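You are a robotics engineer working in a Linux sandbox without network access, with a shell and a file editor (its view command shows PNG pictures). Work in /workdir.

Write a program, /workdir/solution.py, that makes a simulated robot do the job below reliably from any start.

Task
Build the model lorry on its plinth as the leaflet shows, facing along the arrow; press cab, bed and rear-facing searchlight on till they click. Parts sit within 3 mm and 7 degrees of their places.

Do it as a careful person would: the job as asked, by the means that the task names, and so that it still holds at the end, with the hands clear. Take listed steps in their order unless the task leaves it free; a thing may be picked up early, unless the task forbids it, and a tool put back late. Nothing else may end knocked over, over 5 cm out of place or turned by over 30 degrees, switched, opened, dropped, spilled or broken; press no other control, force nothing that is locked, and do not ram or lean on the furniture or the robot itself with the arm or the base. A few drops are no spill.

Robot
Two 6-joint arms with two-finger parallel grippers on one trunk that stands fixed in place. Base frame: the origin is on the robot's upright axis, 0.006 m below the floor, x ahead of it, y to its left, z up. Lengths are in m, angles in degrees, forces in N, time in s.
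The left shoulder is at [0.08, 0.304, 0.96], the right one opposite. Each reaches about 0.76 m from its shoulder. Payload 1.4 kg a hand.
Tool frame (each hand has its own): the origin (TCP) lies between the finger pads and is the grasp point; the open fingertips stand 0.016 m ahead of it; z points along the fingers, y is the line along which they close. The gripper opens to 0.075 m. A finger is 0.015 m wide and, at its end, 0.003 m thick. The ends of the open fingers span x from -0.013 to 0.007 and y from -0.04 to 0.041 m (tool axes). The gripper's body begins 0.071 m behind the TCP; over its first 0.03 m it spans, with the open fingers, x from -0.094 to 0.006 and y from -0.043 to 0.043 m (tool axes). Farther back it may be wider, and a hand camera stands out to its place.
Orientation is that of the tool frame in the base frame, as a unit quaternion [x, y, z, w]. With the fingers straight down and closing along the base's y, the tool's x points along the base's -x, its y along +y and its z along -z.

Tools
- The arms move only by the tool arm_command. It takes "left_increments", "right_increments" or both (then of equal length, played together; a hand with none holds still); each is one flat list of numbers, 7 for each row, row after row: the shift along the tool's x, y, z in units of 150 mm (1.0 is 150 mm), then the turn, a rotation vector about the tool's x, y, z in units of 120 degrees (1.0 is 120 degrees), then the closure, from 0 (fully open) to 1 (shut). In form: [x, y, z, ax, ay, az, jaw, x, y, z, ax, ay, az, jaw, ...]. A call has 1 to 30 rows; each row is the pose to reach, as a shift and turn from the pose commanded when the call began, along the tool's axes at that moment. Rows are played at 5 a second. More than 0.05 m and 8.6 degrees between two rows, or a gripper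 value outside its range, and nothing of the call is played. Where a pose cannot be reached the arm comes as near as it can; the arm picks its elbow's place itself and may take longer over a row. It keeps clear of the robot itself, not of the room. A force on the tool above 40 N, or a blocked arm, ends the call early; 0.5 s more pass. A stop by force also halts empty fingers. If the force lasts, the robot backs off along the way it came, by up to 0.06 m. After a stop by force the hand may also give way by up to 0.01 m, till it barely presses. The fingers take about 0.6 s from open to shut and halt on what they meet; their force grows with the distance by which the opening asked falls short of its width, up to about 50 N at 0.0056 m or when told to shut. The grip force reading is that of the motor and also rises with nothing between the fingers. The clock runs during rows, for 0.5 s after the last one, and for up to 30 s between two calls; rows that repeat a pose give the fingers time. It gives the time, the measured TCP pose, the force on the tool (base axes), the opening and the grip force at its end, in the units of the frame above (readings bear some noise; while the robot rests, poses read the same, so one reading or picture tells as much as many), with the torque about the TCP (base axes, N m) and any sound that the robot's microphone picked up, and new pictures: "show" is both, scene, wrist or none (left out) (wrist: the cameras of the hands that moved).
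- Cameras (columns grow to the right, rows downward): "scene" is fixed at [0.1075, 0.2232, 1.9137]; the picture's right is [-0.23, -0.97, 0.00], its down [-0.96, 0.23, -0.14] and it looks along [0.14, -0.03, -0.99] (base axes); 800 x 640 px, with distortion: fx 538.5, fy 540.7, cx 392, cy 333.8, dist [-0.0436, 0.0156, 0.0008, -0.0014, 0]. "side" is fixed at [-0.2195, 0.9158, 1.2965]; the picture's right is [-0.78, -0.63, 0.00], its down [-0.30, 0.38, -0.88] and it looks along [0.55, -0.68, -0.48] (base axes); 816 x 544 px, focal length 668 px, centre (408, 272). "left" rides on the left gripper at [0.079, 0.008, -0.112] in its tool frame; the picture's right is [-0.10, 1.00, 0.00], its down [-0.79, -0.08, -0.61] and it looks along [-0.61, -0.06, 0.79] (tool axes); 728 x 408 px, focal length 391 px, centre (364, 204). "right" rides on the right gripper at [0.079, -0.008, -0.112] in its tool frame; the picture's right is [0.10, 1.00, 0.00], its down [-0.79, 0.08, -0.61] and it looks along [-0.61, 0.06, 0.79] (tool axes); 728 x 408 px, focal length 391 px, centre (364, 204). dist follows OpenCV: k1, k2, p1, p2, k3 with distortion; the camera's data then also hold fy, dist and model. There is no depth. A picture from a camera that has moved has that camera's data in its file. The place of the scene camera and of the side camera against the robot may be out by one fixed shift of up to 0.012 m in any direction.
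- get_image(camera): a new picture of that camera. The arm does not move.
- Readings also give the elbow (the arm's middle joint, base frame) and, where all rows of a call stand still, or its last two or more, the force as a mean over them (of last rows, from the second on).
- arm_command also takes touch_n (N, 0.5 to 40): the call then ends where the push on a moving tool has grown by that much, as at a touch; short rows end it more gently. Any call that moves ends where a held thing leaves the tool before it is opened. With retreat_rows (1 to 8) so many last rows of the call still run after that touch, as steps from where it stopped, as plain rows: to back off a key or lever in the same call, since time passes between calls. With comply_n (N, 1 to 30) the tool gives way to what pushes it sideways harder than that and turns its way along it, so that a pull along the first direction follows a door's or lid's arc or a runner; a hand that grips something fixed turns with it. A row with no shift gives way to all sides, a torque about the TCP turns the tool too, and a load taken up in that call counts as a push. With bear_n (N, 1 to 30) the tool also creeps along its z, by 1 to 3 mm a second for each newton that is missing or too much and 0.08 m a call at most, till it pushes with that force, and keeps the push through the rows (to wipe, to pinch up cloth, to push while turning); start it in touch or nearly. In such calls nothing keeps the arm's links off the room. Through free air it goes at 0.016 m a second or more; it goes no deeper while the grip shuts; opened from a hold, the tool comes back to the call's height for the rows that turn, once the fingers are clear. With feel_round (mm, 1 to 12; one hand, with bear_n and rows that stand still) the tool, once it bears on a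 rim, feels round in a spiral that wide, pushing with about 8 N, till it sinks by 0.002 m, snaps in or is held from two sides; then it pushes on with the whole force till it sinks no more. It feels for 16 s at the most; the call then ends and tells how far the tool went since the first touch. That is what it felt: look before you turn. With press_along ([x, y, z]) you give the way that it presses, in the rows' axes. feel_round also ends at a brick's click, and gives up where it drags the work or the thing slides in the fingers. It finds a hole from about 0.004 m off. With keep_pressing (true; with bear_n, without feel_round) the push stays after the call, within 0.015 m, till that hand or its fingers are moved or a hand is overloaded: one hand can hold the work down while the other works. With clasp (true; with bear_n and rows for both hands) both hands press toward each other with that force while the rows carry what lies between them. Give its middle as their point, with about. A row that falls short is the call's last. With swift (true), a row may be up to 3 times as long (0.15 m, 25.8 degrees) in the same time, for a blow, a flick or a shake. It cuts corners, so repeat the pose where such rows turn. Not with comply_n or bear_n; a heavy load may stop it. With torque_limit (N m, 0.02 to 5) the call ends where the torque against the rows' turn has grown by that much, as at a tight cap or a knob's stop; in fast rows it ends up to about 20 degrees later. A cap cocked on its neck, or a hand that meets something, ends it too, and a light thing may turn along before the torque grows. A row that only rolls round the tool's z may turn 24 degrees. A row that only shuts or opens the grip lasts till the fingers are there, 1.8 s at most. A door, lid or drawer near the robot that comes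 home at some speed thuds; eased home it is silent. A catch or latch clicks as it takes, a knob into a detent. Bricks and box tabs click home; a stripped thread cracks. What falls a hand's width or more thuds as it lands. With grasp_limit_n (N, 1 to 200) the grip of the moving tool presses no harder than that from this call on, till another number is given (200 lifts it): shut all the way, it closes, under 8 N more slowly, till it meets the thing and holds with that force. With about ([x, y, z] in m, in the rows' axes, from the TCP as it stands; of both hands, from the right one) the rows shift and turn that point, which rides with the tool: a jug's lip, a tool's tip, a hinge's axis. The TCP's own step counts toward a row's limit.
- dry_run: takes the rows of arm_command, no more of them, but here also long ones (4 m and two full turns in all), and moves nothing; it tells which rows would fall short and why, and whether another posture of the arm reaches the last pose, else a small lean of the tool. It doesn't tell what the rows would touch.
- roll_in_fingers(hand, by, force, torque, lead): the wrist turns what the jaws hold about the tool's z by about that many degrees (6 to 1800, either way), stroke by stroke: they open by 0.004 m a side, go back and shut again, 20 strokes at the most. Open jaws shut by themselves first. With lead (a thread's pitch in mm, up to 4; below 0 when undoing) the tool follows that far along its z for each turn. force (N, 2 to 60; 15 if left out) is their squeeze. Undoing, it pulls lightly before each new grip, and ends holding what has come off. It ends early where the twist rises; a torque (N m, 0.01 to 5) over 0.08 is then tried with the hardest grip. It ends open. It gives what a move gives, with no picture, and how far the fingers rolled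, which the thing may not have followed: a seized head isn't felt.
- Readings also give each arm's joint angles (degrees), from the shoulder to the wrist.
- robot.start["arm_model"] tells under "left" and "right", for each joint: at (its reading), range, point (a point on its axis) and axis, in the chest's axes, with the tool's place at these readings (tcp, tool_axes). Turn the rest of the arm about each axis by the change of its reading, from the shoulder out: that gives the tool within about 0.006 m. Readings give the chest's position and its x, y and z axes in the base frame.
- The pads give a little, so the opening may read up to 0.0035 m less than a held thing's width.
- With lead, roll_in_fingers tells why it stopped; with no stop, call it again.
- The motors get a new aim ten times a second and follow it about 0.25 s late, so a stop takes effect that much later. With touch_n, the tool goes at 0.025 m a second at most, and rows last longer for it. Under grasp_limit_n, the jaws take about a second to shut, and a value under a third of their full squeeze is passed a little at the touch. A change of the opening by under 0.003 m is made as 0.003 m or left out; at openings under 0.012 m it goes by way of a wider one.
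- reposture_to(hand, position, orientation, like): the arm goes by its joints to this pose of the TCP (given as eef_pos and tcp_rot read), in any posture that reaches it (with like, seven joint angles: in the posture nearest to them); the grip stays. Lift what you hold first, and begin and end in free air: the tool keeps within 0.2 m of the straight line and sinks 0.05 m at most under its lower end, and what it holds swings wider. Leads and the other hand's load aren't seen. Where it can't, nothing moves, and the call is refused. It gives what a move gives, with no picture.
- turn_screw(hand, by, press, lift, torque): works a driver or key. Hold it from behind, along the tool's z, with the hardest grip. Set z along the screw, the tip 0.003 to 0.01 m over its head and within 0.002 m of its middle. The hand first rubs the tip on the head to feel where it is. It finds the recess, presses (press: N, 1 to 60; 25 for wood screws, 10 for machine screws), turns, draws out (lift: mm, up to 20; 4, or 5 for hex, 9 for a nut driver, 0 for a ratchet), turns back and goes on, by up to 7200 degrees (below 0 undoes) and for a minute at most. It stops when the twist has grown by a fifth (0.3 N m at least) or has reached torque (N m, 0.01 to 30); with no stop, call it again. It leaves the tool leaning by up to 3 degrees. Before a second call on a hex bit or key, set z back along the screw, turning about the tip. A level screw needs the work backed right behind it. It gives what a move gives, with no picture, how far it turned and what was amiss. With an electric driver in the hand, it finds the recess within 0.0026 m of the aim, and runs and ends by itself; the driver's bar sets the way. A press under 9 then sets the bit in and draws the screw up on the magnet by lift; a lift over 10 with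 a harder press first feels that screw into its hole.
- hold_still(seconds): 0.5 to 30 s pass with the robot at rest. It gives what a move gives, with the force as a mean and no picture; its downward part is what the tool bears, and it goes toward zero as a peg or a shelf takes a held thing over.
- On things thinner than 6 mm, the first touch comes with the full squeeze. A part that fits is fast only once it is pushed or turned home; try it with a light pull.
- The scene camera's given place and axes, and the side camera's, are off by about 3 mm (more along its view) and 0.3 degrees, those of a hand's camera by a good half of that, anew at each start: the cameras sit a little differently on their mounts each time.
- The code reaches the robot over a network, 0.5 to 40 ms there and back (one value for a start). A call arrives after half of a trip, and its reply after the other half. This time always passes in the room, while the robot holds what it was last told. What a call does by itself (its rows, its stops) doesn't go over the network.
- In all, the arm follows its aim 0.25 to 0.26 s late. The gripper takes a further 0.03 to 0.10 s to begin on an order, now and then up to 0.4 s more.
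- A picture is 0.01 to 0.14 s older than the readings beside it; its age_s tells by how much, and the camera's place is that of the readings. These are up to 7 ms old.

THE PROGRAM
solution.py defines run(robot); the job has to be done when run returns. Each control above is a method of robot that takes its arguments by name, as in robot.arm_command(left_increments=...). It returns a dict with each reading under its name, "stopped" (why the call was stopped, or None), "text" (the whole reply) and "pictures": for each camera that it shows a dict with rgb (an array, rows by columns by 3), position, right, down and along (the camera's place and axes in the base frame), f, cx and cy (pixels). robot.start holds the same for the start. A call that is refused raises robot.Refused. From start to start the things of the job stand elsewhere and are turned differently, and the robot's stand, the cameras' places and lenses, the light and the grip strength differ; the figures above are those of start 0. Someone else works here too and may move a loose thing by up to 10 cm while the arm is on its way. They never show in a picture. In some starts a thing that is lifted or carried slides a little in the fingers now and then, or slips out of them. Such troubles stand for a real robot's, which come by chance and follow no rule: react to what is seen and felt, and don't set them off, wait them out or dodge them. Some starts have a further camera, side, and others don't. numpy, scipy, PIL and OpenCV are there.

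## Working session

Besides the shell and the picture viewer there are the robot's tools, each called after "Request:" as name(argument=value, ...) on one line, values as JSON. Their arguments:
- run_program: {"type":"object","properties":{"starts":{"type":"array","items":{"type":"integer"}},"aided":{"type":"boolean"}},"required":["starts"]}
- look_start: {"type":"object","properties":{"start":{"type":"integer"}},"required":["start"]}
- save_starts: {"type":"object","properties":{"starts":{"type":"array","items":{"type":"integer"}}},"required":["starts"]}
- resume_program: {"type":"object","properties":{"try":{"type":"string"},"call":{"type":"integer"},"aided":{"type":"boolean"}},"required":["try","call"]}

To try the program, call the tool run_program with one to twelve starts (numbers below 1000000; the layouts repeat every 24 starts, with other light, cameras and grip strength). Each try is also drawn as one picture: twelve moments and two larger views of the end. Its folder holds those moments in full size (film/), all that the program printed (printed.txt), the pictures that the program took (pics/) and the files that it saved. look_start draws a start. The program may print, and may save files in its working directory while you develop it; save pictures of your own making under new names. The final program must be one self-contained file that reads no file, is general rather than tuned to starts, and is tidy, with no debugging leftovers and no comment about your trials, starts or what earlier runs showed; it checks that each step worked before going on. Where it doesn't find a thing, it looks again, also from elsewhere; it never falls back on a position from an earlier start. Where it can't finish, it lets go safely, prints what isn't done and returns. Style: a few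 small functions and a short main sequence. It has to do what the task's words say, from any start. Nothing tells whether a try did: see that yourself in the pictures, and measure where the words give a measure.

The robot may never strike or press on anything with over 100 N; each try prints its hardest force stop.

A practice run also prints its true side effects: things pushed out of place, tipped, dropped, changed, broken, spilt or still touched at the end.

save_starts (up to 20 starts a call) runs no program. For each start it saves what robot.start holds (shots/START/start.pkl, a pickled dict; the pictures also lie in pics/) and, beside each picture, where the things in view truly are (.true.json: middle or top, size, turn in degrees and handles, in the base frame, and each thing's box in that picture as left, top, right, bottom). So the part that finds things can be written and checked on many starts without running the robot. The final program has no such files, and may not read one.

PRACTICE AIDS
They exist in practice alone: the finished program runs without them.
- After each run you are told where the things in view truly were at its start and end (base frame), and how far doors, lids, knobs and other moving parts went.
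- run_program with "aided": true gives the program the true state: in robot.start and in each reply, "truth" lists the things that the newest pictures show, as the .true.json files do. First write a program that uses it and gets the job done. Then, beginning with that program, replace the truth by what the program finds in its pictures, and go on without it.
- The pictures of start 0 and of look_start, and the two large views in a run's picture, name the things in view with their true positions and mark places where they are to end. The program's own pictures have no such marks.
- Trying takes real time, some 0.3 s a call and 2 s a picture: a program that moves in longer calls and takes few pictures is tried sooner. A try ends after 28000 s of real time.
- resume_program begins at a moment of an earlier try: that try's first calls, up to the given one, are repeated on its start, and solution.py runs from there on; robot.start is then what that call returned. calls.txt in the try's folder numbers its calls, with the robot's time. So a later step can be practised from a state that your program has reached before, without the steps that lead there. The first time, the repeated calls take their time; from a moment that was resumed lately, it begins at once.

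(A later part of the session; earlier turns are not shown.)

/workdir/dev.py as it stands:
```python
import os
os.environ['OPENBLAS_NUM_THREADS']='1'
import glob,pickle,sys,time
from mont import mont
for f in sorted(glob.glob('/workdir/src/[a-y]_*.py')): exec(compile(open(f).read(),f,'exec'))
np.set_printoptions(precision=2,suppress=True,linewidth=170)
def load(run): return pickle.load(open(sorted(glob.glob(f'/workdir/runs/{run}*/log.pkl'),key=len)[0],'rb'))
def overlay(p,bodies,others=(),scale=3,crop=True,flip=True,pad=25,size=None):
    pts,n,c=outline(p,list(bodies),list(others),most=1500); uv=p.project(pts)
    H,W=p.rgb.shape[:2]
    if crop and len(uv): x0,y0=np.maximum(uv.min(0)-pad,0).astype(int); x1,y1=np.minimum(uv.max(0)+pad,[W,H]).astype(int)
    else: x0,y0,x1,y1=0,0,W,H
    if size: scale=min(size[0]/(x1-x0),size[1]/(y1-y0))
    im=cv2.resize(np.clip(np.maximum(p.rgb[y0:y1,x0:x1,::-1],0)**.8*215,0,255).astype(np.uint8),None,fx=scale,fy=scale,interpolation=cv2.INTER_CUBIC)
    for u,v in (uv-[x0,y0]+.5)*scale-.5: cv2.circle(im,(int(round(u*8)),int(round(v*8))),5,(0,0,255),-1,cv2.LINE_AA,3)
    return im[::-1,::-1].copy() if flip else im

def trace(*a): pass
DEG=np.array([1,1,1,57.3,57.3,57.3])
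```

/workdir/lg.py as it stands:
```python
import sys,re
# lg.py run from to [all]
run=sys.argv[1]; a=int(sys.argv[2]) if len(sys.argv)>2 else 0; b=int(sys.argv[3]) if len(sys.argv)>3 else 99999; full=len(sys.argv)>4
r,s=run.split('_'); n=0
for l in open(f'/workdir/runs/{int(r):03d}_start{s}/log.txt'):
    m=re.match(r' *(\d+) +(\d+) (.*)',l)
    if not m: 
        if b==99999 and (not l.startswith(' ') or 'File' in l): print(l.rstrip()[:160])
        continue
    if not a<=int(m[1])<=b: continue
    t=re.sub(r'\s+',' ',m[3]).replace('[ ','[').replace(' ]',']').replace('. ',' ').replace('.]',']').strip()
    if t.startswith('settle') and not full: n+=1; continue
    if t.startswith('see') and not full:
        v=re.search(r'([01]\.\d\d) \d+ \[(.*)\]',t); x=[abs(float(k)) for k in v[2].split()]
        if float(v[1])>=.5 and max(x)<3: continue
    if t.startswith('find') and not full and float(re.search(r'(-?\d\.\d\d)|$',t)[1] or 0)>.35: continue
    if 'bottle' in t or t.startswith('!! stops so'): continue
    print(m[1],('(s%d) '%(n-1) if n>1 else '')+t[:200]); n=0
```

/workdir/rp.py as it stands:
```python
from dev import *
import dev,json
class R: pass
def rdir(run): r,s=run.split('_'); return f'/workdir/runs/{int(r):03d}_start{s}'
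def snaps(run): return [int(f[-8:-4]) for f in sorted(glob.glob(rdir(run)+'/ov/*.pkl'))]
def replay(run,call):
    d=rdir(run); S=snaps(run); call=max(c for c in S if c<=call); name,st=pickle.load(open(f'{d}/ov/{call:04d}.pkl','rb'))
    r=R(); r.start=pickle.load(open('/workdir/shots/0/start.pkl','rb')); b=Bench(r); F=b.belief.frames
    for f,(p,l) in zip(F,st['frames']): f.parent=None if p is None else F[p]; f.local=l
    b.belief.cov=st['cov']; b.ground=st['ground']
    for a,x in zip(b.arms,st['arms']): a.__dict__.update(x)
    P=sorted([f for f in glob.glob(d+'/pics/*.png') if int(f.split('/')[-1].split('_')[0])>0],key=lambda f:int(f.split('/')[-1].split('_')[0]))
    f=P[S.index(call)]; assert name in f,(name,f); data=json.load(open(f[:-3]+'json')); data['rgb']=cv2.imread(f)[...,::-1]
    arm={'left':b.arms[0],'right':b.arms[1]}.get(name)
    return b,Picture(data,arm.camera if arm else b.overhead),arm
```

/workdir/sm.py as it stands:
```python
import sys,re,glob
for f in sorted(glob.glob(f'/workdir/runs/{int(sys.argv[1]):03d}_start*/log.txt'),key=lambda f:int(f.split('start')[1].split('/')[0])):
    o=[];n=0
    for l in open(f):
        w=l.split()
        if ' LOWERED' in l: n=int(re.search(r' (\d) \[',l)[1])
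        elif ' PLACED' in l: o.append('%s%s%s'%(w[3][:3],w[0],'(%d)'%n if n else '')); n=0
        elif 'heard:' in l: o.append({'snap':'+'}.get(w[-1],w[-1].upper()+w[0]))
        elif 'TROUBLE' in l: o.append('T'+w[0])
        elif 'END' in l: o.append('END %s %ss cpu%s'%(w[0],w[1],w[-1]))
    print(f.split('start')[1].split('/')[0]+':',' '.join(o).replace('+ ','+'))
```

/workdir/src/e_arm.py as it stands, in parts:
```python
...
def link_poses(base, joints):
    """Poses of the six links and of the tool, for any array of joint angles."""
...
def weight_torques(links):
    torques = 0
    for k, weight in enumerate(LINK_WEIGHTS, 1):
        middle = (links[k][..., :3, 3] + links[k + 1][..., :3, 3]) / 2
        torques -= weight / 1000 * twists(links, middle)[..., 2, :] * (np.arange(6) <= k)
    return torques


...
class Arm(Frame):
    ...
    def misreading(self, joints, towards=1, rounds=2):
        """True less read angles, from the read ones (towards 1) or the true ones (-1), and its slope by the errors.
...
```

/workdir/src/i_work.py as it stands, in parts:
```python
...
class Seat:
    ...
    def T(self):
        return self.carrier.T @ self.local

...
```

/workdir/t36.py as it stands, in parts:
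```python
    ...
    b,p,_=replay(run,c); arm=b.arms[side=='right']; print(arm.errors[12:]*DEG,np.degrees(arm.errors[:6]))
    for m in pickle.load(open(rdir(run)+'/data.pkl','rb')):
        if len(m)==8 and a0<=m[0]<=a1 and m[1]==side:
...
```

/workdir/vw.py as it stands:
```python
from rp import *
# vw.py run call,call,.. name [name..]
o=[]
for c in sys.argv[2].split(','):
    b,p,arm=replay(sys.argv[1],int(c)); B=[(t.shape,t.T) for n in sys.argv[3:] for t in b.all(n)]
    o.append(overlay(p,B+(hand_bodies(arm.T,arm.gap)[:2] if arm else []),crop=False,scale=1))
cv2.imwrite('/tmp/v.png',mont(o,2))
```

```bash
cd /workdir && python3 sm.py 44; grep -n "PLAN\|TROUBLE" runs/044_start2419/log.txt | head -5 | cut -c1-200; grep -n "PLAN\|TROUBLE" runs/044_start3004/log.txt | head -8 | cut -c1-200
```

```text
2401: axl102 axl150 axl197 cha249 bon296 rad342 +cab439 +bed531 spa581 sid679 sid740 tai794 +sea851 END 930 1667s cpu179
2419: T69 T107 T122 T131 T141 T150 T159 T168 T177 T186 END 200 428s cpu41
3000: axl80 axl137 axl182 cha260(1) bon353 rad408 +cab471 +bed524 spa572 sid653 sid710 tai761 +sea819 END 835 1409s cpu86
3001: axl102 axl161 axl209 cha259 bon307 rad375 +cab465 +bed526 spa574 sid643 sid708 tai767 +sea825 END 850 1377s cpu89
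3002: axl89 axl136 T150 axl203 cha249 bon308 rad402 +cab502 +bed564 spa612 sid692 sid750 tai800 +sea859 END 881 1451s cpu87
3003: axl92 axl149 axl196 cha294 bon343 rad439 +cab520 +bed579 spa629 sid742 sid799 tai846 +sea917 END 979 1717s cpu208
3004: axl114 axl163 T185 T214 T232 T247 T262 T277 T292 T307 T322 T337 END 346 632s cpu45
3005: axl91 axl136 axl185 cha250 bon295 rad352 +cab408 +bed460 spa506 sid561 sid609 tai652 +sea707 END 722 1201s cpu77
3006: axl87 axl139 axl194 cha254 bon300 rad398 +cab462 +bed535 spa588 sid680 sid728 tai776 +sea868 END 927 1702s cpu208
3007: axl97 T121 axl175 axl230 cha287 bon338 rad396 +cab457 +bed524 spa575 sid630 sid683 tai734 +sea830 END 845 1352s cpu89
3008: axl89 axl136 axl194 cha242 bon295 rad393 +cab465 +bed529 spa581 sid650 sid700 tai751 +sea808 END 831 1367s cpu82
3009: T67 T89 axl155 axl210 axl260 cha356 bon415 T438 rad541 +cab608 +bed696 spa747 sid809 sid866 tai921 T945 +sea1010 END 1033 1683s cpu114
34:  55  205 PLAN axle 15.7 [('r', 12, 50)]
47:  69  221 TROUBLE the axle is not where it was
52:  79  243 PLAN axle 22.6 [('l', 12, 36)]
79: 107  270 TROUBLE the grip on the axle failed
82: 122  294 TROUBLE no way to bring the axle to its place
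35:  58  212 PLAN axle 7.8 [('l', 12, 30)]
104: 125  311 PLAN axle 4.2 [('r', 12, 10)]
148: 170  377 PLAN axle 18.4 [('l', 12, 41)]
163: 185  392 TROUBLE the axle is not where it was
170: 201  416 PLAN axle 17.6 [('l', 12, 41)]
182: 214  427 TROUBLE the axle is not where it was
191: 232  454 TROUBLE no way to bring the axle to its place
198: 247  479 TROUBLE no way to bring the axle to its place
```

```bash
cd /workdir && python3 lg.py 44_2419 50 123 all | cut -c1-160; echo; python3 lg.py 44_3004 163 233 all | cut -c1-160; echo;  python3 lg.py 44_3009 50 90 | cut -c1-160; python3 lg.py 44_3009 420 450 | cut -c1-160; python3 lg.py 44_3009 925 950 | cut -c1-160; echo; python3 lg.py 44_3002 137 165 | cut -c1-160
```

```text
55 find r axle 0.02 0.02 [658.2 -19 759.9] [-0 -0 1]
55 find r axle 0.56 0.55 0.13 [704.9 22.9 759] [0 0 1]
55 see r axle 0.93 250 [1.3 0.6 -1.4 0.2 0.1 0.3]
55 PLAN axle 15.7 [('r', 12, 50)]
59 doubted
59 see r axle 0.91 237 [8 1.1 -1.3 -0.1 -0.5 4.2]
60 settle [2.5 4.4 0.6 -0.4 0.1 0.1]
61 settle [-0 -1 0.4 -0 -0.3 -0]
62 settle [-0.1 -1.2 0.4 -0 -0.3 -0]
63 settle [0.3 -0 0.4 -0.3 -0.2 0.1]
64 see r axle 0.84 252 [-0.9 1.3 -0.3 0 0.1 0.1]
65 settle [3.6 3.4 1.2 -0.2 0.1 0.1]
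66 settle [3.4 4.6 1 -0.7 0.2 0.4]
67 settle [0.4 -0.3 -0.5 -0.8 0.1 0.3]
68 settle [0.3 -0.4 -0.4 -0.7 0.3 0.2]
69 see r axle 0.05 286 [-0.6 -0.2 0.8 -0 0.1 -0]
69 TROUBLE the axle is not where it was
76 gone axle -0.16
76 find s axle 0.63 0.62 [755.9 18 759.7] [-0 0 1]
79 find l axle 0.62 0.61 0.12 [756.1 21.9 759.6] [-0 0 1]
79 see l axle 0.89 317 [-0.2 0 0.2 0.1 -0 0.1]
79 PLAN axle 22.6 [('l', 12, 36)]
82 see l axle 0.95 351 [-1.5 -3.1 0.1 0 -0.1 -0.1]
82 settle [-1.9 -1.5 0.4 -0.3 -0.2 -0.1]
83 settle [-1 -1.4 0.3 -0.3 -0.1 0.1]
84 settle [-0.3 -0.5 0.2 -0.5 0.1 0.1]
85 see l axle 0.94 333 [0.5 0.4 -0.1 0.1 -0.1 0.1]
86 settle [-0.5 -13.7 2.2 1 -0 -0.1]
87 settle [-0.8 1.8 0.9 0.2 0.3 -0]
88 settle [0.8 -9.1 1.2 0.9 0.2 -0.1]
89 settle [-0 1.9 0.6 0.2 0.2 0]
90 settle [-0 1.9 0.6 0.2 0.2 0]
91 settle [0.2 1.2 0.5 0.3 0.2 -0]
92 settle [0.2 1.2 0.5 0.3 0.2 -0]
93 settle [0.2 0.2 0.5 0.5 0.2 -0]
94 doubted
94 see l axle 0.89 354 [9.4 -2.6 -0.4 0.1 -0.1 -9.7]
95 settle [2.2 2.8 1.2 0.1 -0 -0.1]
96 settle [2.3 -11 2.1 1.4 -0 -0.5]
97 settle [1.4 -8.7 1.6 1.4 -0 -0.3]
98 settle [1.2 -5.1 1.2 1.2 -0.1 -0.3]
99 settle [0.3 1.7 0.1 1.1 -0.2 -0.3]
100 settle [0.1 1.7 0.3 1 -0.2 -0.2]
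101 settle [0.7 -8.2 1.8 1.4 -0.2 -0.2]
102 settle [0.8 1.1 0.5 0.8 -0.1 -0.2]
103 settle [-0.1 1.8 0.5 0.9 -0.3 -0.1]
104 settle [0.1 -1.5 1 1 -0.2 -0.1]
107 gripped 0.0 12 [2.4 -0 -1.5 -0.2 1.6 0.4]
107 TROUBLE the grip on the axle failed
122 find l axle 0.57 0.56 0.11 [781 11.9 760.2] [-0 -0 1]
122 see l axle 0.92 238 [0.4 -0.2 -0.4 0.1 -0.1 0.2]
122 TROUBLE no way to bring the axle to its place

163 see l plinth 0.71 389 [-0 0.1 0.1 0 -0 -0]
163 see l axle 0.81 312 [-0 -0.3 -0.1 0.1 0 -0.1]
163 PLACED axle [[True, True], [True, True]] lorry False [-0.5 0.6 0.1 0.2 0.2 -0.1]
170 find l axle 0.62 0.61 0.07 [756.3 243.3 765.6] [0 0 1]
170 see l axle 0.84 366 [0.4 0 -0.5 0.2 0 0.2]
170 PLAN axle 18.4 [('l', 12, 41)]
174 see l axle 0.83 331 [0.6 -1.5 -0.6 0.5 -0.1 0.2]
174 settle [-0.2 -1.7 0.2 0.3 -0.2 -0.3]
175 settle [-0.1 0.5 0.2 -0.1 -0.1 0.1]
176 see l axle 0.87 332 [-0.3 -0.1 -0.2 0 0 -0]
177 settle [0.1 7.9 2.9 -0.4 0 0.3]
178 settle [-0.5 4.4 1.3 -0.7 -0.2 0.4]
179 settle [-0.6 4 0.7 -0.6 -0.6 0.4]
180 settle [0.4 2.4 0.5 -0.4 -0.3 0.3]
181 settle [0.4 2.2 0.5 -0.3 -0.3 0.2]
182 settle [0.4 2 0.5 -0.3 -0.3 0.2]
183 settle [0.4 2 0.5 -0.3 -0.3 0.2]
184 settle [0.4 2 0.5 -0.3 -0.3 0.2]
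185 doubted
185 see l axle 0.76 359 [10.8 3.4 1.1 0.2 -0.2 4]
185 TROUBLE the axle is not where it was
195 see r plinth 0.91 909 [0.4 -0.8 0.9 0 -0.1 -0.1]
195 see r axle 0.86 163 [0.1 -0.1 0.1 0 0 -0.1]
195 see r plinth 0.91 906 [-0.2 -0.2 0.3 -0 -0 -0]
195 see r axle 0.89 264 [-0 -0.1 0 0 0 -0]
201 find l axle 0.63 0.62 0.07 [762.1 245.5 765.9] [0 -0 1]
201 see l axle 0.85 379 [0.1 0 -0.2 0 -0 0]
201 PLAN axle 17.6 [('l', 12, 41)]
204 see l axle 0.85 323 [0.2 -5.6 -0.2 0 0.1 0]
205 settle [-0.4 -2.2 0.6 0.1 -0.2 -0.1]
206 settle [0 -0.5 0.6 -0.3 -0 0]
207 see l axle 0.85 312 [0.8 -0.4 -0.7 -0 0 -0]
208 settle [0 -5.8 3.1 0.3 -0.1 -0.2]
209 settle [-0.7 -5.9 1.1 1.4 -0.3 -0.8]
210 settle [-0.7 -5.9 1.1 1.4 -0.3 -0.8]
211 settle [-0.6 -1.8 1 0.7 -0.3 -0.3]
212 settle [-0.6 -1.8 1 0.7 -0.3 -0.3]
213 settle [-0.6 -1.9 1 0.7 -0.3 -0.3]
214 see l axle 0.02 309 [-0.2 -0 -0.2 -0 0 0]
214 TROUBLE the axle is not where it was
225 see r plinth 0.82 1076 [0.7 -1.7 0.8 -0 -0.1 -0.2]
225 see r axle 0.87 228 [0.3 -0.2 -0.1 0 0.1 -0.1]
225 see r plinth 0.81 1100 [-0.1 -0 0.2 0 -0 -0]
225 see r axle 0.92 130 [-0 0.1 0 -0 0 -0.1]
228 gone axle -0.17
228 find s axle 0.63 0.63 [855.9 238.9 767.5] [0 0 1]
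232 find l axle 0.65 0.65 0.12 [861.3 239.6 767.5] [-0 -0 1]
232 see l axle 0.87 310 [0.4 0 -0.3 0.1 -0.1 0]
232 TROUBLE no way to bring the axle to its place

58 SHIFT spare wheel 21.57 1
61 see l spare wheel 0.66 261 [4.2 8.5 -1.5 -0.1 -0.1 0.9]
67 (s3) see l spare wheel 0.01 305 [0 0 -0 0 -0 -0]
67 TROUBLE the spare wheel is not where it was
75 gone spare wheel -0.16
79 SHIFT spare wheel 26.15 1
82 doubted
82 see l spare wheel 0.60 295 [0.1 -0.9 1.3 -2.4 -3.8 -0.5]
89 (s5) see l spare wheel 0.18 213 [-1.5 -1.6 1.4 -0.1 0.1 -0.3]
89 TROUBLE the spare wheel is not where it was
428 PLAN radiator 14.1 [('r', 42.2, 45)]
438 (s4) gripped 0.0 42.2 [1.4 -1.2 -0.4 0.3 -0.3 0.3]
438 TROUBLE the grip on the radiator failed
933 find r searchlight 0.33 0.18 0.10 [493.1 -175.7 757.8] [-1 0 0.1]
933 PLAN searchlight 10.0 [('r', 42, 60)]
936 doubted
936 see r searchlight 0.65 500 [0.8 2.3 -0.1 3.3 -1.4 -1.2]
942 (s4) see r searchlight 0.48 521 [0.3 -1 0.7 0.2 -0.1 0.1]
945 (s1) gripped 37.4 42 [-0.1 -0.5 -1 0.2 -1.2 -0.2]
945 TROUBLE the grip on the searchlight failed

147 find l axle 0.04 0.04 [475.8 383.3 752.5] [0 -0 1]
147 PLAN axle 5.3 [('l', 12, 22)]
150 doubted
150 see l axle 0.94 416 [16.1 -10.7 0.1 -0.1 0.1 16.3]
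150 TROUBLE the axle is not where it was
165 PLAN axle 6.7 [('l', 12, 22)]
```

```bash
cd /workdir && cat > jq.py <<'E'
from rp import *
np.set_printoptions(suppress=True,precision=2,linewidth=190)
run,a,z=sys.argv[1],int(sys.argv[2]),int(sys.argv[3])
M=pickle.load(open(rdir(run)+'/data.pkl','rb')); on=False
b,p,arm=replay(run,a)
print('errors',np.degrees(arm.errors[:6]),arm.errors[12:15],np.degrees(arm.errors[15:]),'\naxes',arm.T[:3,:3].T.tolist().__repr__()[:0],arm.T[:3,0],arm.T[:3,1],arm.T[:3,2],'fr',np.degrees(arm.friction),'gap',arm.gap)
for m in M:
    if isinstance(m[0],int):
        on=a<=m[0]<=z
        if on: print(m[0],m[1][0],np.degrees(m[2]),np.degrees(m[3]-m[2]),'mis',np.degrees(arm.misreading(m[2])[0])[1:4],m[4][:3])
    elif on: print('      want',np.degrees(m[1]),'got',np.degrees(m[2]))
E
python3 jq.py 44_2419 82 104
```

```text
errors [ 0.06 -0.01  0.2  -0.3   0.46  2.5 ] [-0.52 -1.56 -1.17] [ 0.22 -0.84  0.07] 
axes  [ 0.43  0.89 -0.16] [ 0.49 -0.08  0.87] [ 0.76 -0.45 -0.47] fr [0.3  1.5  1.   0.7  0.7  0.65] gap 25.3
83 l [-23.28  78.09  52.12 -12.5    6.8   79.87] [-0.27 -0.21 -0.15  0.46  0.02 -0.13] mis [0.02 0.22 0.42] [ 0.1  0.7 -0.6]
      want [-0.64  0.    0.    0.46  0.   -0.58] got [-0.37 -0.04  0.   -0.01 -0.02 -0.45]
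84 l [-23.23  78.09  52.11 -12.09   7.63  79.9 ] [-0.11 -0.25 -0.14  0.15  0.25 -0.06] mis [0.01 0.22 0.43] [ 0.   0.8 -0.7]
      want [0.   0.   0.   0.56 1.09 0.  ] got [ 0.04  0.   -0.01  0.41  0.83  0.03]
86 l [-23.49  88.17  32.01  -5.18   6.48  79.85] [-0.26  0.84 -0.16  0.98  0.12 -0.13] mis [0.13 0.03 0.55] [-2.1  0.1  2.1]
87 l [-23.48  88.19  35.7   -7.41   7.47  79.91] [-0.18 -0.27 -0.44  0.21  0.13 -0.09] mis [0.11 0.05 0.53] [-0.6  0.9  0.3]
      want [-0.11  0.    3.41 -2.09  1.05  0.  ] got [ 0.01  0.02  3.7  -2.23  0.99  0.06]
88 l [-23.69  88.51  32.61  -5.88   6.78  79.69] [-0.13  0.52 -0.03  0.55  0.02  0.02] mis [0.14 0.02 0.56] [ 0.6 -0.6 -0.2]
      want [-0.27  1.09 -2.9   1.97 -0.75 -0.17] got [-0.21  0.32 -3.09  1.52 -0.69 -0.22]
89 l [-23.66  88.51  35.01  -6.99   7.12  79.8 ] [-0.13 -0.25 -0.45  0.28  0.04 -0.13] mis [0.12 0.04 0.54] [-0.5 -0.8  0.3]
      want [ 0.    0.    2.12 -1.04  0.32  0.  ] got [ 0.03 -0.    2.4  -1.1   0.34  0.11]
90 l [-23.67  88.51  35.    -7.01   7.08  79.8 ] [-0.08 -0.25 -0.23 -0.38  0.1  -0.01] mis [0.12 0.03 0.54] [-2.1  1.   0.7]
      want [ 0.    0.    0.   -0.64  0.    0.  ] got [-0.02  0.   -0.01 -0.02 -0.04 -0.01]
91 l [-23.71  88.51  35.02  -7.27   7.    79.82] [-0.06 -0.25 -0.27 -0.15  0.13 -0.04] mis [0.13 0.03 0.54] [-3.9  1.  -0.2]
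      want [ 0.    0.    0.   -0.65  0.    0.  ] got [-0.04 -0.    0.02 -0.26 -0.07  0.03]
92 l [-23.72  88.51  35.01  -7.3    7.02  79.81] [-0.1  -0.25 -0.23 -0.28  0.05 -0.01] mis [0.13 0.03 0.54] [-2.5  1.5  1.1]
      want [ 0.   0.   0.  -0.4  0.   0. ] got [-0.    0.   -0.01 -0.02  0.01 -0.01]
93 l [-23.71  88.51  35.01  -7.62   6.98  79.8 ] [-0.11 -0.24 -0.24  0.03  0.09 -0.01] mis [0.13 0.04 0.54] [-4.2  1.9  0.9]
      want [ 0.    0.    0.   -0.39  0.    0.  ] got [ 0.   -0.01 -0.   -0.32 -0.03 -0.01]
95 l [-21.12  94.29  22.3    1.4   17.11  85.81] [ 0.08  1.07 -4.06  2.71  0.41  0.07] mis [ 0.32 -0.41  0.85] [ 3.3 -2.2 -1.9]
96 l [-21.05  94.37  21.2   -0.48  17.1   85.75] [ 0.08  0.33  0.85 -0.78  0.07 -0.2 ] mis [ 0.36 -0.49  0.91] [-7.3  2.5  4.3]
      want [ 0.25  0.66  0.   -2.69  0.   -0.24] got [ 0.07  0.08 -1.1  -1.88 -0.01 -0.06]
97 l [-20.97  95.31  19.9   -0.    17.09  85.51] [ 0.   -0.13  1.06 -0.59  0.07  0.05] mis [ 0.47 -0.72  1.03] [ 2.5 -1.7 -0.9]
      want [ 0.19  1.06  0.    0.    0.   -0.17] got [ 0.09  0.94 -1.3   0.48 -0.01 -0.23]
98 l [-20.96  95.22  20.52  -0.1   17.08  85.7 ] [ 0.03 -0.06  0.63 -0.46  0.06 -0.08] mis [ 0.42 -0.62  0.97] [-1.9  0.8  0.5]
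      want [ 0.1   0.    1.49 -0.44  0.    0.14] got [ 0.01 -0.09  0.62 -0.09 -0.    0.19]
99 l [-21.01  95.24  22.32  -1.79  16.8   85.7 ] [-0.01 -0.16 -0.92  1.12 -0.07 -0.21] mis [ 0.32 -0.42  0.87] [-5.2  1.6  0.3]
      want [ 0.    0.    0.98 -0.47 -0.41 -0.17] got [-0.05  0.01  1.8  -1.7  -0.28 -0.01]
100 l [-21.06  95.22  22.02  -1.18  16.66  85.6 ] [-0.01 -0.13 -0.76  0.76  0.07 -0.13] mis [ 0.34 -0.45  0.88] [-4.9  1.6  1.4]
      want [ 0.    0.   -0.96  1.49 -0.13 -0.17] got [-0.05 -0.02 -0.3   0.62 -0.14 -0.1 ]
101 l [-21.1   95.27  19.98   0.09  16.68  85.34] [-0.01 -0.19  1.17 -0.43  0.04  0.09] mis [ 0.47 -0.72  1.03] [-1.2  0.9  0. ]
      want [ 0.    0.   -0.63  0.8   0.   -0.07] got [-0.05  0.05 -2.04  1.26  0.02 -0.26]
102 l [-20.94  95.26  21.48  -0.31  17.19  85.7 ] [ 0.01 -0.14 -0.24 -0.14  0.   -0.15] mis [ 0.36 -0.5   0.91] [-1.7  0.4  0.9]
      want [ 0.23  0.    1.49 -0.57  0.45  0.31] got [ 0.17 -0.    1.5  -0.4   0.51  0.36]
103 l [-21.04  95.28  21.89  -1.01  16.6   85.39] [ 0.06 -0.16 -0.65  0.41  0.21  0.03] mis [ 0.34 -0.46  0.89] [ 3.5 -2.1 -1.4]
      want [ 0.    0.    0.   -0.28 -0.44 -0.17] got [-0.1   0.02  0.41 -0.69 -0.6  -0.32]
104 l [-21.    95.26  21.09  -0.29  16.73  85.52] [-0.08 -0.12  0.02  0.01  0.22  0.03] mis [ 0.38 -0.55  0.93] [ 0.5 -1.4 -0.3]
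      want [ 0.    0.   -0.53  0.63  0.26  0.23] got [ 0.04 -0.02 -0.8   0.72  0.13  0.13]
```

```bash
cd /workdir && python3 jq.py 44_3004 174 181; python3 jq.py 44_3004 205 211
```

```text
errors [ 0.09  0.11 -0.79  6.16  0.62  2.68] [20.77 -2.55 -4.5 ] [ 0.4  -0.67  0.11] 
axes  [ 0.27 -0.9  -0.33] [-0.65  0.08 -0.75] [ 0.71  0.42 -0.57] fr [0.34 1.5  0.94 1.04 0.89 0.71] gap 25.2
175 l [-13.02  58.36  77.87  -9.81 -35.22 -98.  ] [-0.01 -0.24 -0.09 -0.06 -0.23 -0.07] mis [ 5.28 -9.69 10.47] [-3.2  1.3  0. ]
      want [ 0.    0.    0.   -0.83 -0.41 -0.24] got [-0.03 -0.01 -0.03 -1.02 -0.27 -0.21]
177 l [ -9.59  72.81  54.4   -3.3  -33.1  -95.05] [ 0.08  0.23  0.61 -0.57  0.12  0.18] mis [ 5.19 -9.62 11.02] [-10.2   1.9   1.7]
178 l [ -9.4   72.82  56.51  -6.29 -32.49 -94.72] [ 0.22 -0.26  0.49  0.2   0.36  0.2 ] mis [ 5.15 -9.63 11.04] [ 0.5  0.4 -0.9]
      want [ 0.46  0.    2.72 -2.59  1.09  0.59] got [ 0.19  0.01  2.12 -2.99  0.61  0.33]
179 l [ -9.03  72.8   56.53  -6.1  -31.12 -94.6 ] [ 0.1  -0.23  0.02  1.32 -0.2   0.11] mis [ 5.15 -9.63 11.06] [ 2.5 -0.8 -1.1]
      want [0.45 0.   0.   1.62 1.17 0.22] got [ 0.37 -0.02  0.01  0.2   1.36  0.12]
180 l [ -9.09  72.81  56.54  -5.57 -31.82 -94.67] [ 0.08 -0.26  0.01  0.82  0.08  0.09] mis [ 5.15 -9.63 11.05] [ 0.7 -0.1  0.6]
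      want [ 0.    0.    0.    1.45 -0.61  0.  ] got [-0.06  0.01  0.01  0.53 -0.69 -0.08]
181 l [ -9.1   72.8   56.51  -5.49 -31.82 -94.69] [ 0.04 -0.24  0.05  0.69 -0.01  0.02] mis [ 5.15 -9.63 11.05] [-2.8  0.5  0.1]
      want [0.   0.   0.   0.87 0.   0.  ] got [-0.01 -0.01 -0.02  0.08  0.   -0.01]
errors [-0.02  0.17 -0.81  6.18  0.67  2.68] [20.89 -2.29 -5.09] [ 0.41 -0.82  0.19] 
axes  [ 0.41  0.86 -0.31] [ 0.65 -0.03  0.76] [ 0.64 -0.51 -0.57] fr [0.39 1.5  1.06 0.92 1.01 0.76] gap 24.8
205 l [ 2.97 58.85 75.92 -8.88 33.58 91.69] [ 0.02 -0.12  0.26 -0.21  0.23 -0.09] mis [ 5.1  -9.7  10.98] [ 1.   0.7 -1.1]
206 l [ 2.97 58.82 75.93 -7.89 33.82 92.1 ] [ 0.02 -0.22  0.02  0.05  0.11 -0.02] mis [ 5.1  -9.7  10.97] [2.7 0.6 0.3]
      want [0.   0.   0.   1.15 0.36 0.38] got [-0.   -0.03  0.01  0.99  0.24  0.41]
208 l [-0.2  74.12 51.98 -2.4  30.95 89.07] [-0.1   0.8  -0.79  0.3   0.18 -0.13] mis [ 5.1  -9.57 11.32] [-1.8 -0.1  0.8]
209 l [-0.44 74.11 54.62 -7.59 30.31 88.8 ] [-0.24 -0.24  0.03  1.93 -0.31 -0.43] mis [ 5.05 -9.58 11.37] [ 4.4  0.5 -0.8]
      want [-0.5   0.    2.64 -3.2  -0.97 -0.71] got [-0.24 -0.01  2.64 -5.19 -0.64 -0.27]
210 l [-0.39 74.11 54.62 -7.59 30.4  88.81] [-0.2  -0.25  0.03  2.08 -0.06 -0.46] mis [ 5.05 -9.58 11.37] [-3.5 -0.1  0.2]
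      want [-0.17  0.    0.    2.14  0.   -0.45] got [ 0.05  0.   -0.   -0.    0.09  0.01]
211 l [-0.42 74.14 54.49 -6.   30.41 88.58] [-0.17 -0.28  0.16  0.5   0.01 -0.23] mis [ 5.05 -9.58 11.35] [-2.2  0.3  1.2]
      want [-0.22  0.    0.    2.15  0.   -0.46] got [-0.03  0.03 -0.13  1.59  0.01 -0.23]
```

```bash
cd /workdir && cat src/b_parts.py | sed -n 1,171p | cut -c1-190
```

```text
# ---------------------------------------------------------------- the things

TABLE = np.array([0.92, 0.92, 0.92])
GREEN, WOOD, BLACK, IRON = (0.42, 0.56, 0.35), (1.08, 0.9, 0.68), (0.24, 0.24, 0.24), (0.33, 0.33, 0.32)
FELT, BROWN, OAK, GREY = (0.76, 0.72, 0.65), (0.6, 0.4, 0.33), (0.82, 0.6, 0.4), (0.68, 0.72, 0.72)
WHITE, CREAM, BRASS, GLASS = (1.2, 1.2, 1.2), (1.15, 1.13, 0.98), (0.9, 0.7, 0.35), (0.95, 1.08, 1.2)
RED, BLUE, SHADE = (0.9, 0.3, 0.28), (0.33, 0.52, 1.0), (0.15, 0.25, 0.12)
AXLES = (78, -38, -86)
PLINTH_TOP = 12.5
WIDEST = 75.0
HALF_TURN = (SAME, turn(Z, 180))
SLOTS = [shift(0, y, 22) for y in (-36, 0, 36)]
LEAFLET_INK = """12232222222232122320 11111211122111221012 10021101221002110012 25675133711787103711
                 14311244423645214565 11112221122211134443 21113210131101221123 11411117111342111511
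                 11466236543762153421 22464355555554255531 21132311131133111111 12541113112799268772
                 26651136415975269782 46672355521211111111"""


class Kind:
    """A shape, the ways it can lie or lean on something, the poses that look the same, and the ways to grip it."""

    def __init__(self, name, solids, ups=(Z,), twins=(SAME,), grips=()):
        self.name, self.shape, self.twins = name, Shape(solids), np.array(twins)
        self.rests = [self.resting(np.array(up) / norm(up)) for up in ups]
        self.tilts = [self.resting((turn(Z, 137.5 * k) @ turn(X, np.degrees(np.arccos(1 - (k + 0.5) / 40))))[:3, 2]) for k in range(80)]
        self.grips = grips

    def resting(self, up):
        axis = np.cross(up, Z) if abs(up[2]) < 1 else X
        T = turn(axis / norm(axis), np.degrees(np.arccos(up[2])))
        x, y, _ = apply(T, self.shape.hull.centre)
        return shift(-x, -y, -apply(T, self.shape.hull.points)[:, 2].min()) @ T


class Grip:
    def __init__(self, tool, width, cost):
        self.tool, self.width, self.cost, self.opening = tool, width, cost, min(width + 13, WIDEST)


def pinches(point, axis, width, depth, cost=0.0, leans=np.arange(-180, 180, 7.5)):
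    """Grips that close along the axis, with the fingertips `depth` beyond the point."""
    inward = X if axis[2] else -Z
    square = pose(np.c_[np.cross(axis, inward), axis, inward])
    return [Grip(shift(*point) @ turn(axis, lean) @ square @ side @ shift(1, 0, depth - 16), width, cost)
            for lean in leans for side in HALF_TURN]


def plinth():
    solids = [rounded(both(139.7), both(67.7), (-PLINTH_TOP, -0.2), 3.9, BROWN), box(both(134), both(62), (-0.2, 0), FELT),
              box((-5, 24.8), both(4.1, 44), (0, 0.1), WHITE), prism([(24.8, 33.8), (24.8, 54.2), (45.2, 44)], (0, 0.1), WHITE)]
    for x, s in itertools.product(AXLES, (1, -1)):
        solids += [box(both(16.7, x), (s * 50.1, s * 53.9), (0, 3.1), WOOD)]
        solids += [box((x + k * 12.9, x + k * 16.7), (s * 35.1, s * 50.1), (0, 3.1), WOOD) for k in (1, -1)]
    return Kind("plinth", solids)


def axle():
    solids = [lathe([(5.9, -27), (5.9, 27)], BLACK, turn(X, 90))]
    for T in (turn(X, 90), turn(X, -90)):
        solids += [lathe([(9.4, 27), (9.4, 35.2)], BLACK, T), lathe([(18.5, 35.2), (21, 37.7), (21, 46.4), (18.5, 49)], BLACK, T)]
    twins = [side @ turn(Y, a) for side in HALF_TURN for a in range(0, 360, 10)]
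    grips = pinches((0, 0, 0), X, 12, 12, leans=range(-50, 51, 10)) + pinches((0, 0, 0), X, 12, 4.5, 4, range(-40, 41, 20))
    return Kind("axle", solids, (Z, Y), twins, grips[::2])


def chassis():
    solids = [rounded((-111.8, 118.4), both(25.05), (-13.6, 0), 1.65, IRON), box((118.4, 124), both(39.8), (-11.6, -5.3), IRON)]
    solids += [tenon(both(long, x), both(wide), (0, 8.1), 1.45, WOOD)
               for x, long, wide in ((-58, 30.1, 8.05), (28.3, 8.05, 14.05), (75.9, 12.05, 7.05), (107.4, 2.55, 11.05))]
    wing = [(12.3, -8.1), (48.4, -8), (61.3, 3.9), (78.45, 9), (96.7, 4.8), (106.3, -6.1)]
    for s in (1, -1):
        solids += [Solid([(x, s * y, z - d) for x, z in ends for y in (25, 50) for d in (0, 1.75)], GREEN)
                   for ends in zip(wing, wing[1:])]
        solids += [box((x + k * 6.9, x + k * 13.1), (s * 15.2, s * 25.2), (-25, -13.6), BLACK) for x in AXLES for k in (1, -1)]
    grips = pinches((-2, 0, -6.3), Y, 50, 7) + pinches((3, 0, -5.5), Y, 50, 4, 1) + pinches((28.35, 0, 4), X, 16, 1.5, 5)
    return Kind("chassis", solids, (Z, -Z), grips=grips)


def bonnet():
    solids = [rounded(both(23.5), both(19.95), (0, 35.7), 5.2, GREEN), box(both(22), both(0.8), (35.7, 36.1), IRON),
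              box(both(12.2), both(7.2), (-0.1, 0), SHADE)]
    solids += [box(both(0.8, 5 * k), (s * 19.95, s * 20.15), (11.4, 25.6), BLACK) for k in range(-3, 4) for s in (1, -1)]
    grips = pinches((0, 0, 23), Y, 40, 7) + pinches((0, 0, 23), X, 47, 7) + pinches((0, 0, 17.9), Z, 36, 8, 1)
    grips += pinches((0, 0, 27), Y, 40, 3, 2, range(-52, 53, 4)) + pinches((0, 0, 27), X, 47, 3, 2, range(-52, 53, 4))
    return Kind("bonnet", solids, (Z, X, Y, -Z), HALF_TURN, grips)


def radiator():
    solids = [rounded(both(7.1), both(21.1), (0, 40.3), 3.3, GREEN), lathe([(2.6, 40.3), (2.6, 42.8)], BRASS, facets=12),
              box((7.1, 7.4), both(15), (5.3, 33.8), (0.5, 0.5, 0.5))]
    for T in (shift(0, y, 25.8) @ turn(Y, 90) for y in both(26)):
        solids += [lathe([(5.1, 1.3), (5.1, 9.8)], BLACK, T, 12), lathe([(4.9, 9.8), (4.9, 10.3)], CREAM, T, 12)]
    grips = pinches((-1, 0, 35.5), Y, 42.2, 3.5) + pinches((5, 0, 25.8), Y, 62.2, 9, 1) + pinches((0, 0, 26), X, 14.8, 8)
    grips += pinches((-4, 0, 31), Y, 42.2, 1.5, 2) + pinches((5.5, 0, 25.8), Y, 62.2, 4, 2.5)
    grips += [grip for y in both(27.2) for grip in pinches((5.6, y, 22), X, 9, 0, 9)]
    return Kind("radiator", solids, (Z, X, (-1, 0, 0.15), -Z), grips=grips)


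def cab():
    solids = [rounded(both(23), both(29), (0, 62.2), 3.1, GREEN), rounded((-24.1, 27), both(29.5), (61.2, 66), 2.2, IRON),
              box(both(8.2), both(14.2), (-0.1, 0), SHADE)]
    for s in (1, -1):
        solids += [box((-10.2, 16.7), (s * 29, s * 29.2), (37.9, 57.3), GLASS), box((23, 23.2), (s * 1.5, s * 24.2), (40, 57), GLASS)]
        solids += [prism([(0, 10.5), (-2.9, 0), (2.9, 0)], both(0.2), RED, shift(3, s * 29, 20) @ turn(X, 90) @ turn(Z, a))
                   for a in range(0, 360, 72)]
    grips = pinches((0, 0, 36), Y, 59, 10) + pinches((-8, 0, 44), Y, 59, 7, 1) + pinches((1.5, 0, 56), X, 51.2, 8, 2)
    grips += pinches((-13, 0, 33), Z, 66.2, 7, 3)
    return Kind("cab", solids, ((-1, 0, 0.07), Z, X, Y, -Y, -Z), grips=grips)


def bed():
    solids = [box(both(59.5), both(47.15), (11.5, 16.1), WOOD), box((54.1, 59.6), both(46.95), (16.1, 50), GREEN),
              box(both(52.5), both(23.3), (0, 11.5), BLACK), box(both(11.85, 23.65), both(11.85), (16.1, 32), GREEN),
              tenon(both(5, 23.65), both(5), (32, 40.4), 1.4, WOOD), lathe([(4, 16.1), (4, 32.5), (2.8, 34.5)], WOOD, shift(-18.55), 12)]
    posts = [(x, y) for x in ((46.05, 54.1), (-48.4, -40.5)) for y in ((34.45, 37.15), (43.4, 47.05))]
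    posts += [((-59.5, -48.4), (34.3, 47.05)), ((-59.5, -57.15), (26.5, 34.3)), ((-50.85, -48.4), (26.5, 34.3))]
    solids += [box(x, s * np.array(y), (16.1, 32.15), BLACK) for x, y in posts for s in (1, -1)]
    grips = pinches((23.5, 0, 27), Y, 24, 7) + pinches((23.5, 0, 27), X, 24, 7) + pinches((0, 0, 5), Y, 47, 3, 2)
    grips += [grip for y in both(33) for grip in pinches((56.85, y, 43), X, 5.5, 4, 15)]
    return Kind("bed", solids, (Z, (0.16, 0, -1), -X, Y, -Y), grips=grips)


def spare():
    solids = [lathe([(20.2, -5), (20.8, -4.4), (20.8, 4.4), (20.2, 5)], BLACK), lathe([(12.1, -5.1), (12.1, 5.1)], GREEN),
              lathe([(6, -6.9), (6, 6.9)], GREEN, facets=12), lathe([(4.6, -7), (4.6, 7)], (0.1, 0.14, 0.08), facets=12)]
    twins = [turn(Z, a) @ turn(X, b) for a in range(0, 360, 12) for b in (0, 180)]
    grips = pinches((0, 0, 0), Y, 42, 3, 0, range(-60, 61, 10)) + pinches((0, 0, 2), Y, 42, 1, 2, range(-60, 61, 4))
    return Kind("spare wheel", solids, (Z, X), twins, grips[::2])


def board(name, length):
    grips = pinches((0, 0, 6), Y, 5, 6, leans=range(-60, 61, 10))[::2] + pinches((length / 2 - 12, 0, 0), Z, 28, 1, 1)
    grips += pinches((length / 2 - 12, 0, 0), Z, 28, -0.7, 2, [s * lean for s in (1, -1) for lean in (66, 74, 106, 114)])
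    grips += pinches((0, 0, 9), X, length, 4, 3, range(-60, 61, 10))[::2] if length < WIDEST else []
    half = tenon(both(length / 2), both(2.5), (0, 14), 1.5, GREEN).points
    return Kind(name, [Solid([*half, *-half], GREEN)], (Y, Z), [*HALF_TURN, turn(X, 180), turn(Y, 180)], grips)


def searchlight():
    drum = shift(0, 0, 38.3) @ turn(Y, -50.5)
    solids = [rounded(both(12.05), both(12.05), (0, 12.3), 1.8, GREY), box(both(4.7), both(21), (12.3, 15.5), GREY),
              lathe([(16.6, -8.7), (16.6, 13.3)], GREY, drum), lathe([(17.15, 12.8), (17.15, 13.8)], BRASS, drum),
              lathe([(15.15, 13.3), (15.15, 13.85)], CREAM, drum), box(both(5.1), both(5.1), (-0.1, 0), IRON)]
    solids += [box(both(4.7), (s * 18, s * 21), (15.5, 43.2), GREY) for s in (1, -1)]
    grips = pinches((0, 0, 29), Y, 42, 10) + pinches((0, 0, 6), X, 24, 4, 2) + pinches((0, 0, 36), Y, 42, 1.5, 5)
    ups = (-1, 0, 0.13), Z, (1, 0, 0.29), (1, 0, -0.82), *[(x, s, 0.15) for x in (0, 1.1) for s in (1, -1)]
    return Kind("searchlight", solids, ups, grips=grips)


def block():
    ribs = [box(both(30), (y + s * 3.45, y + s * 10.8), (8, 17.3), OAK) for y in (-36, 0, 36) for s in (1, -1)]
    grips = pinches((0, 0, 11), X, 60, 6)
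    for y in both(45.5):
        grips += pinches((0, y, 8.5), X, 60, 2.5, 1) + pinches((0, y, 8.5), X, 60, 1.5, 8, (-49, -45, -41, 41, 45, 49))
    return Kind("slotted block", [box(both(30), both(50), (0, 8), OAK)] + ribs, grips=grips)


def rocked(degrees, pivot=-8):
    """How a board moves as it leans in a slot."""
    return shift(0, 0, pivot) @ turn(X, degrees) @ shift(0, 0, -pivot)


def bottle():
    return Kind("paint bottle", [lathe([(28, 0), (28, 100), (15, 120)], BLUE), lathe([(28.2, 25), (28.2, 80)], (1, 1.05, 1.2)),
                                 lathe([(16, 120), (16, 142)], WHITE)])


LEAFLET = Kind("leaflet", [box((0, 300), both(210), (-3, 0), WHITE)], ((0.885, 0, 0.466),))
SIDE_BOARD, TAIL_BOARD = board("side board", 100), board("tail board", 67)
```

```bash
cd /workdir && cat > /tmp/x.py <<'E'
from rp import *
np.set_printoptions(suppress=True,precision=2,linewidth=190)
rows=[];gl=[]
for d in sorted(glob.glob('runs/04[0-4]_*')):
    M=pickle.load(open(d+'/data.pkl','rb')); last={}
    for i,m in enumerate(M):
        if isinstance(m[0],int):
            nxt=M[i+1] if i+1<len(M) else m
            prev=last.get(m[1]); last[m[1]]=m
            if prev is None: continue
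            tq=weight_torques(link_poses(np.zeros(3),m[2]))
            if not isinstance(nxt[0],int):
                _,want,got,bias,fr,extra=nxt
                for j in range(6):
                    if abs(want[j])>0.004 and got[j]*np.sign(want[j])>0.002: rows.append((j,np.sign(want[j]),tq[j],np.degrees(want[j]+bias[j]+np.sign(want[j])*(fr[j]+extra[j])-got[j])))
            else:
                dq=m[2]-prev[2]
                if 0.05<np.abs(dq).max()<0.5 and np.abs(m[3]-m[2]).max()<0.04:
                    for j in range(6):
                        if abs(dq[j])>0.03: gl.append((j,np.sign(dq[j]),tq[j],np.degrees(m[3][j]-m[5][j]-m[2][j])))
for name,R in (('settle lag',np.array(rows)),('glide short',np.array(gl))):
  print(name)
  for j in (1,2,3):
    for s in (1,-1):
        r=R[(R[:,0]==j)&(R[:,1]==s)]; e=np.quantile(r[:,2],[0,.1,.3,.5,.7,.9,.97,1])
        print(j,s,len(r),' | '.join('%.1f: %.2f±%.2f'%(np.median(x[:,2]),np.median(x[:,3]),1.48*np.median(abs(x[:,3]-np.median(x[:,3])))) for x in [r[(r[:,2]>=a)&(r[:,2]<=b)] for a,b in zip(e,e[1:])]))
E
python3 - < /tmp/x.py
```

```text
Traceback (most recent call last):
  File "<stdin>", line 5, in <module>
FileNotFoundError: [Errno 2] No such file or directory: 'runs/041_start600006/data.pkl'
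```

```bash
cd /workdir && sed -i "s#glob.glob('runs/04\[0-4\]_\*')#glob.glob('runs/04[034]_*')#" /tmp/x.py && python3 - < /tmp/x.py
```

```text
settle lag
1 1 443 6.8: 0.99±0.22 | 9.4: 1.23±0.24 | 10.9: 1.31±0.25 | 11.8: 1.29±0.22 | 12.7: 1.43±0.36 | 13.8: 1.67±0.63 | 14.1: 1.70±0.38
1 -1 113 5.1: -0.97±0.19 | 8.3: -1.48±0.23 | 10.9: -2.10±0.30 | 11.8: -2.21±0.38 | 12.8: -2.15±0.27 | 13.9: -2.26±0.28 | 14.3: -2.24±1.14
2 1 816 4.1: 0.79±0.37 | 4.7: 0.75±0.32 | 5.3: 0.79±0.45 | 5.5: 0.90±0.49 | 5.9: 0.94±0.47 | 6.2: 0.88±0.73 | 6.4: 1.23±0.99
2 -1 369 4.2: -0.90±0.28 | 5.0: -0.91±0.39 | 5.4: -0.72±0.65 | 5.6: -0.94±0.66 | 5.9: -0.89±0.52 | 6.2: -1.01±0.76 | 6.3: -0.33±0.78
3 1 760 -0.3: 0.60±0.22 | -0.0: 0.61±0.21 | 0.1: 0.58±0.28 | 0.3: 0.68±0.31 | 0.7: 0.74±0.35 | 1.1: 0.86±0.44 | 1.4: 1.29±0.52
3 -1 1781 -0.2: -0.83±0.28 | 0.0: -0.80±0.30 | 0.2: -0.89±0.33 | 0.4: -0.97±0.29 | 0.8: -1.18±0.42 | 1.0: -1.52±0.43 | 1.2: -1.28±0.54
glide short
1 1 1265 5.9: -0.24±0.29 | 8.2: -0.04±0.24 | 9.7: 0.10±0.26 | 11.1: 0.18±0.24 | 12.7: 0.23±0.34 | 13.6: 0.33±0.43 | 14.4: 0.57±0.25
1 -1 1331 2.8: 0.80±0.24 | 3.0: 0.73±0.20 | 7.9: 0.09±0.29 | 10.4: -0.19±0.23 | 12.0: -0.31±0.31 | 13.0: -0.44±0.34 | 13.6: -0.58±0.40
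2 1 1879 3.9: -0.05±0.22 | 5.0: 0.06±0.40 | 5.3: 0.01±0.26 | 5.4: 0.13±0.26 | 5.5: 0.12±0.34 | 5.8: 0.17±0.54 | 6.1: 0.11±0.40
2 -1 1533 4.3: 0.09±0.31 | 5.1: -0.08±0.29 | 5.3: -0.06±0.23 | 5.3: -0.13±0.29 | 5.4: -0.11±0.42 | 5.8: -0.00±0.47 | 6.2: 0.01±0.59
3 1 1963 -0.2: 0.16±0.30 | -0.0: 0.22±0.17 | 0.1: 0.18±0.16 | 0.1: 0.19±0.20 | 0.3: 0.17±0.26 | 0.7: 0.27±0.34 | 1.1: -0.06±0.55
3 -1 2250 -0.1: -0.11±0.32 | -0.0: -0.19±0.32 | 0.1: -0.22±0.27 | 0.2: -0.23±0.25 | 0.5: -0.23±0.38 | 0.9: -0.52±0.40 | 1.1: -0.46±0.51
```

```bash
cd /workdir && python3 lg.py 44_3009 58 90 all | cut -c1-120; python3 lg.py 44_3009 428 452 all| cut -c1-120; python3 vw.py 44_3009 63,67,84,89,433,436 "spare wheel" radiator
```

```text
58 find l spare wheel 0.61 0.61 0.60 [640.9 81.1 754.5] [0 0 1]
58 see l spare wheel 0.92 269 [-0.8 0.5 0.7 -0.3 -0.1 -0.4]
58 SHIFT spare wheel 21.57 1
61 see l spare wheel 0.66 261 [4.2 8.5 -1.5 -0.1 -0.1 0.9]
62 settle [-1.3 1.5 -0.3 -0.2 -0.3 -0.3]
63 settle [-0.4 0.4 -0.4 0.2 -0.1 -0.2]
64 see l spare wheel 0.71 275 [0.1 0.6 -0.9 -0.1 -0.3 -0]
65 settle [3 -0.9 1.3 0.2 0.3 -0]
66 settle [-0.3 -0 0.3 0.1 0 -0]
67 see l spare wheel 0.01 305 [0 0 -0 0 -0 -0]
67 TROUBLE the spare wheel is not where it was
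75 gone spare wheel -0.16
75 find s spare wheel 0.60 0.60 0.60 [670.3 39.7 754.1] [-0 -0 1]
79 find l spare wheel 0.77 0.76 0.76 [673.8 39.5 753.1] [-0 -0 1]
79 see l spare wheel 1.00 226 [0.4 -0.1 -0.5 -0.1 -0.1 -0.2]
79 SHIFT spare wheel 26.15 1
82 doubted
82 see l spare wheel 0.60 295 [0.1 -0.9 1.3 -2.4 -3.8 -0.5]
82 settle [0.2 -0.5 0 0.5 -2.1 0]
83 settle [-3.1 0.6 -0.5 0.1 -1.9 0]
84 settle [-2.2 0 -0.6 0.1 -1.3 0.1]
85 settle [-0.5 0.1 -0.3 0 -0.4 -0.1]
86 see l spare wheel 0.67 277 [0.1 -0.5 -1.6 -0.3 -0.4 0.1]
87 settle [4 -2.8 1.7 0.1 0.4 -0.1]
88 settle [0.1 -0 0.4 -0.2 0.6 -0]
89 see l spare wheel 0.18 213 [-1.5 -1.6 1.4 -0.1 0.1 -0.3]
89 TROUBLE the spare wheel is not where it was
428 find r radiator 0.56 0.22 0.14 [400 -58 746.1] [0 -0 1]
428 see r radiator 0.79 323 [0.4 0.4 -0.8 -0.1 0.2 0.1]
428 PLAN radiator 14.1 [('r', 42.2, 45)]
431 see r radiator 0.75 334 [-0.7 1.5 -0.6 0.1 0.2 0.1]
431 settle [0.3 0.2 -0.4 -0.2 -0.3 -0.2]
432 see r radiator 0.76 335 [0 0.4 -0.2 0.1 0 0]
433 settle [1.3 0.9 1 -0 0 -0]
434 settle [-0.7 0.5 -0.5 0.1 -0.1 -0.1]
435 see r radiator 0.64 351 [-0.9 0.8 -0 -0 0 -0]
435 settle [-0.8 1.5 -0.5 0 -0.1 -0.1]
436 settle [-0.2 0.7 -0.6 0.2 0 -0]
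438 gripped 0.0 42.2 [1.4 -1.2 -0.4 0.3 -0.3 0.3]
438 TROUBLE the grip on the radiator failed
449 see l chassis 0.77 709 [0.7 0.1 0.7 -0 -0 0.1]
449 see l bonnet 0.70 461 [0 0 0.1 0 -0 -0.1]
```

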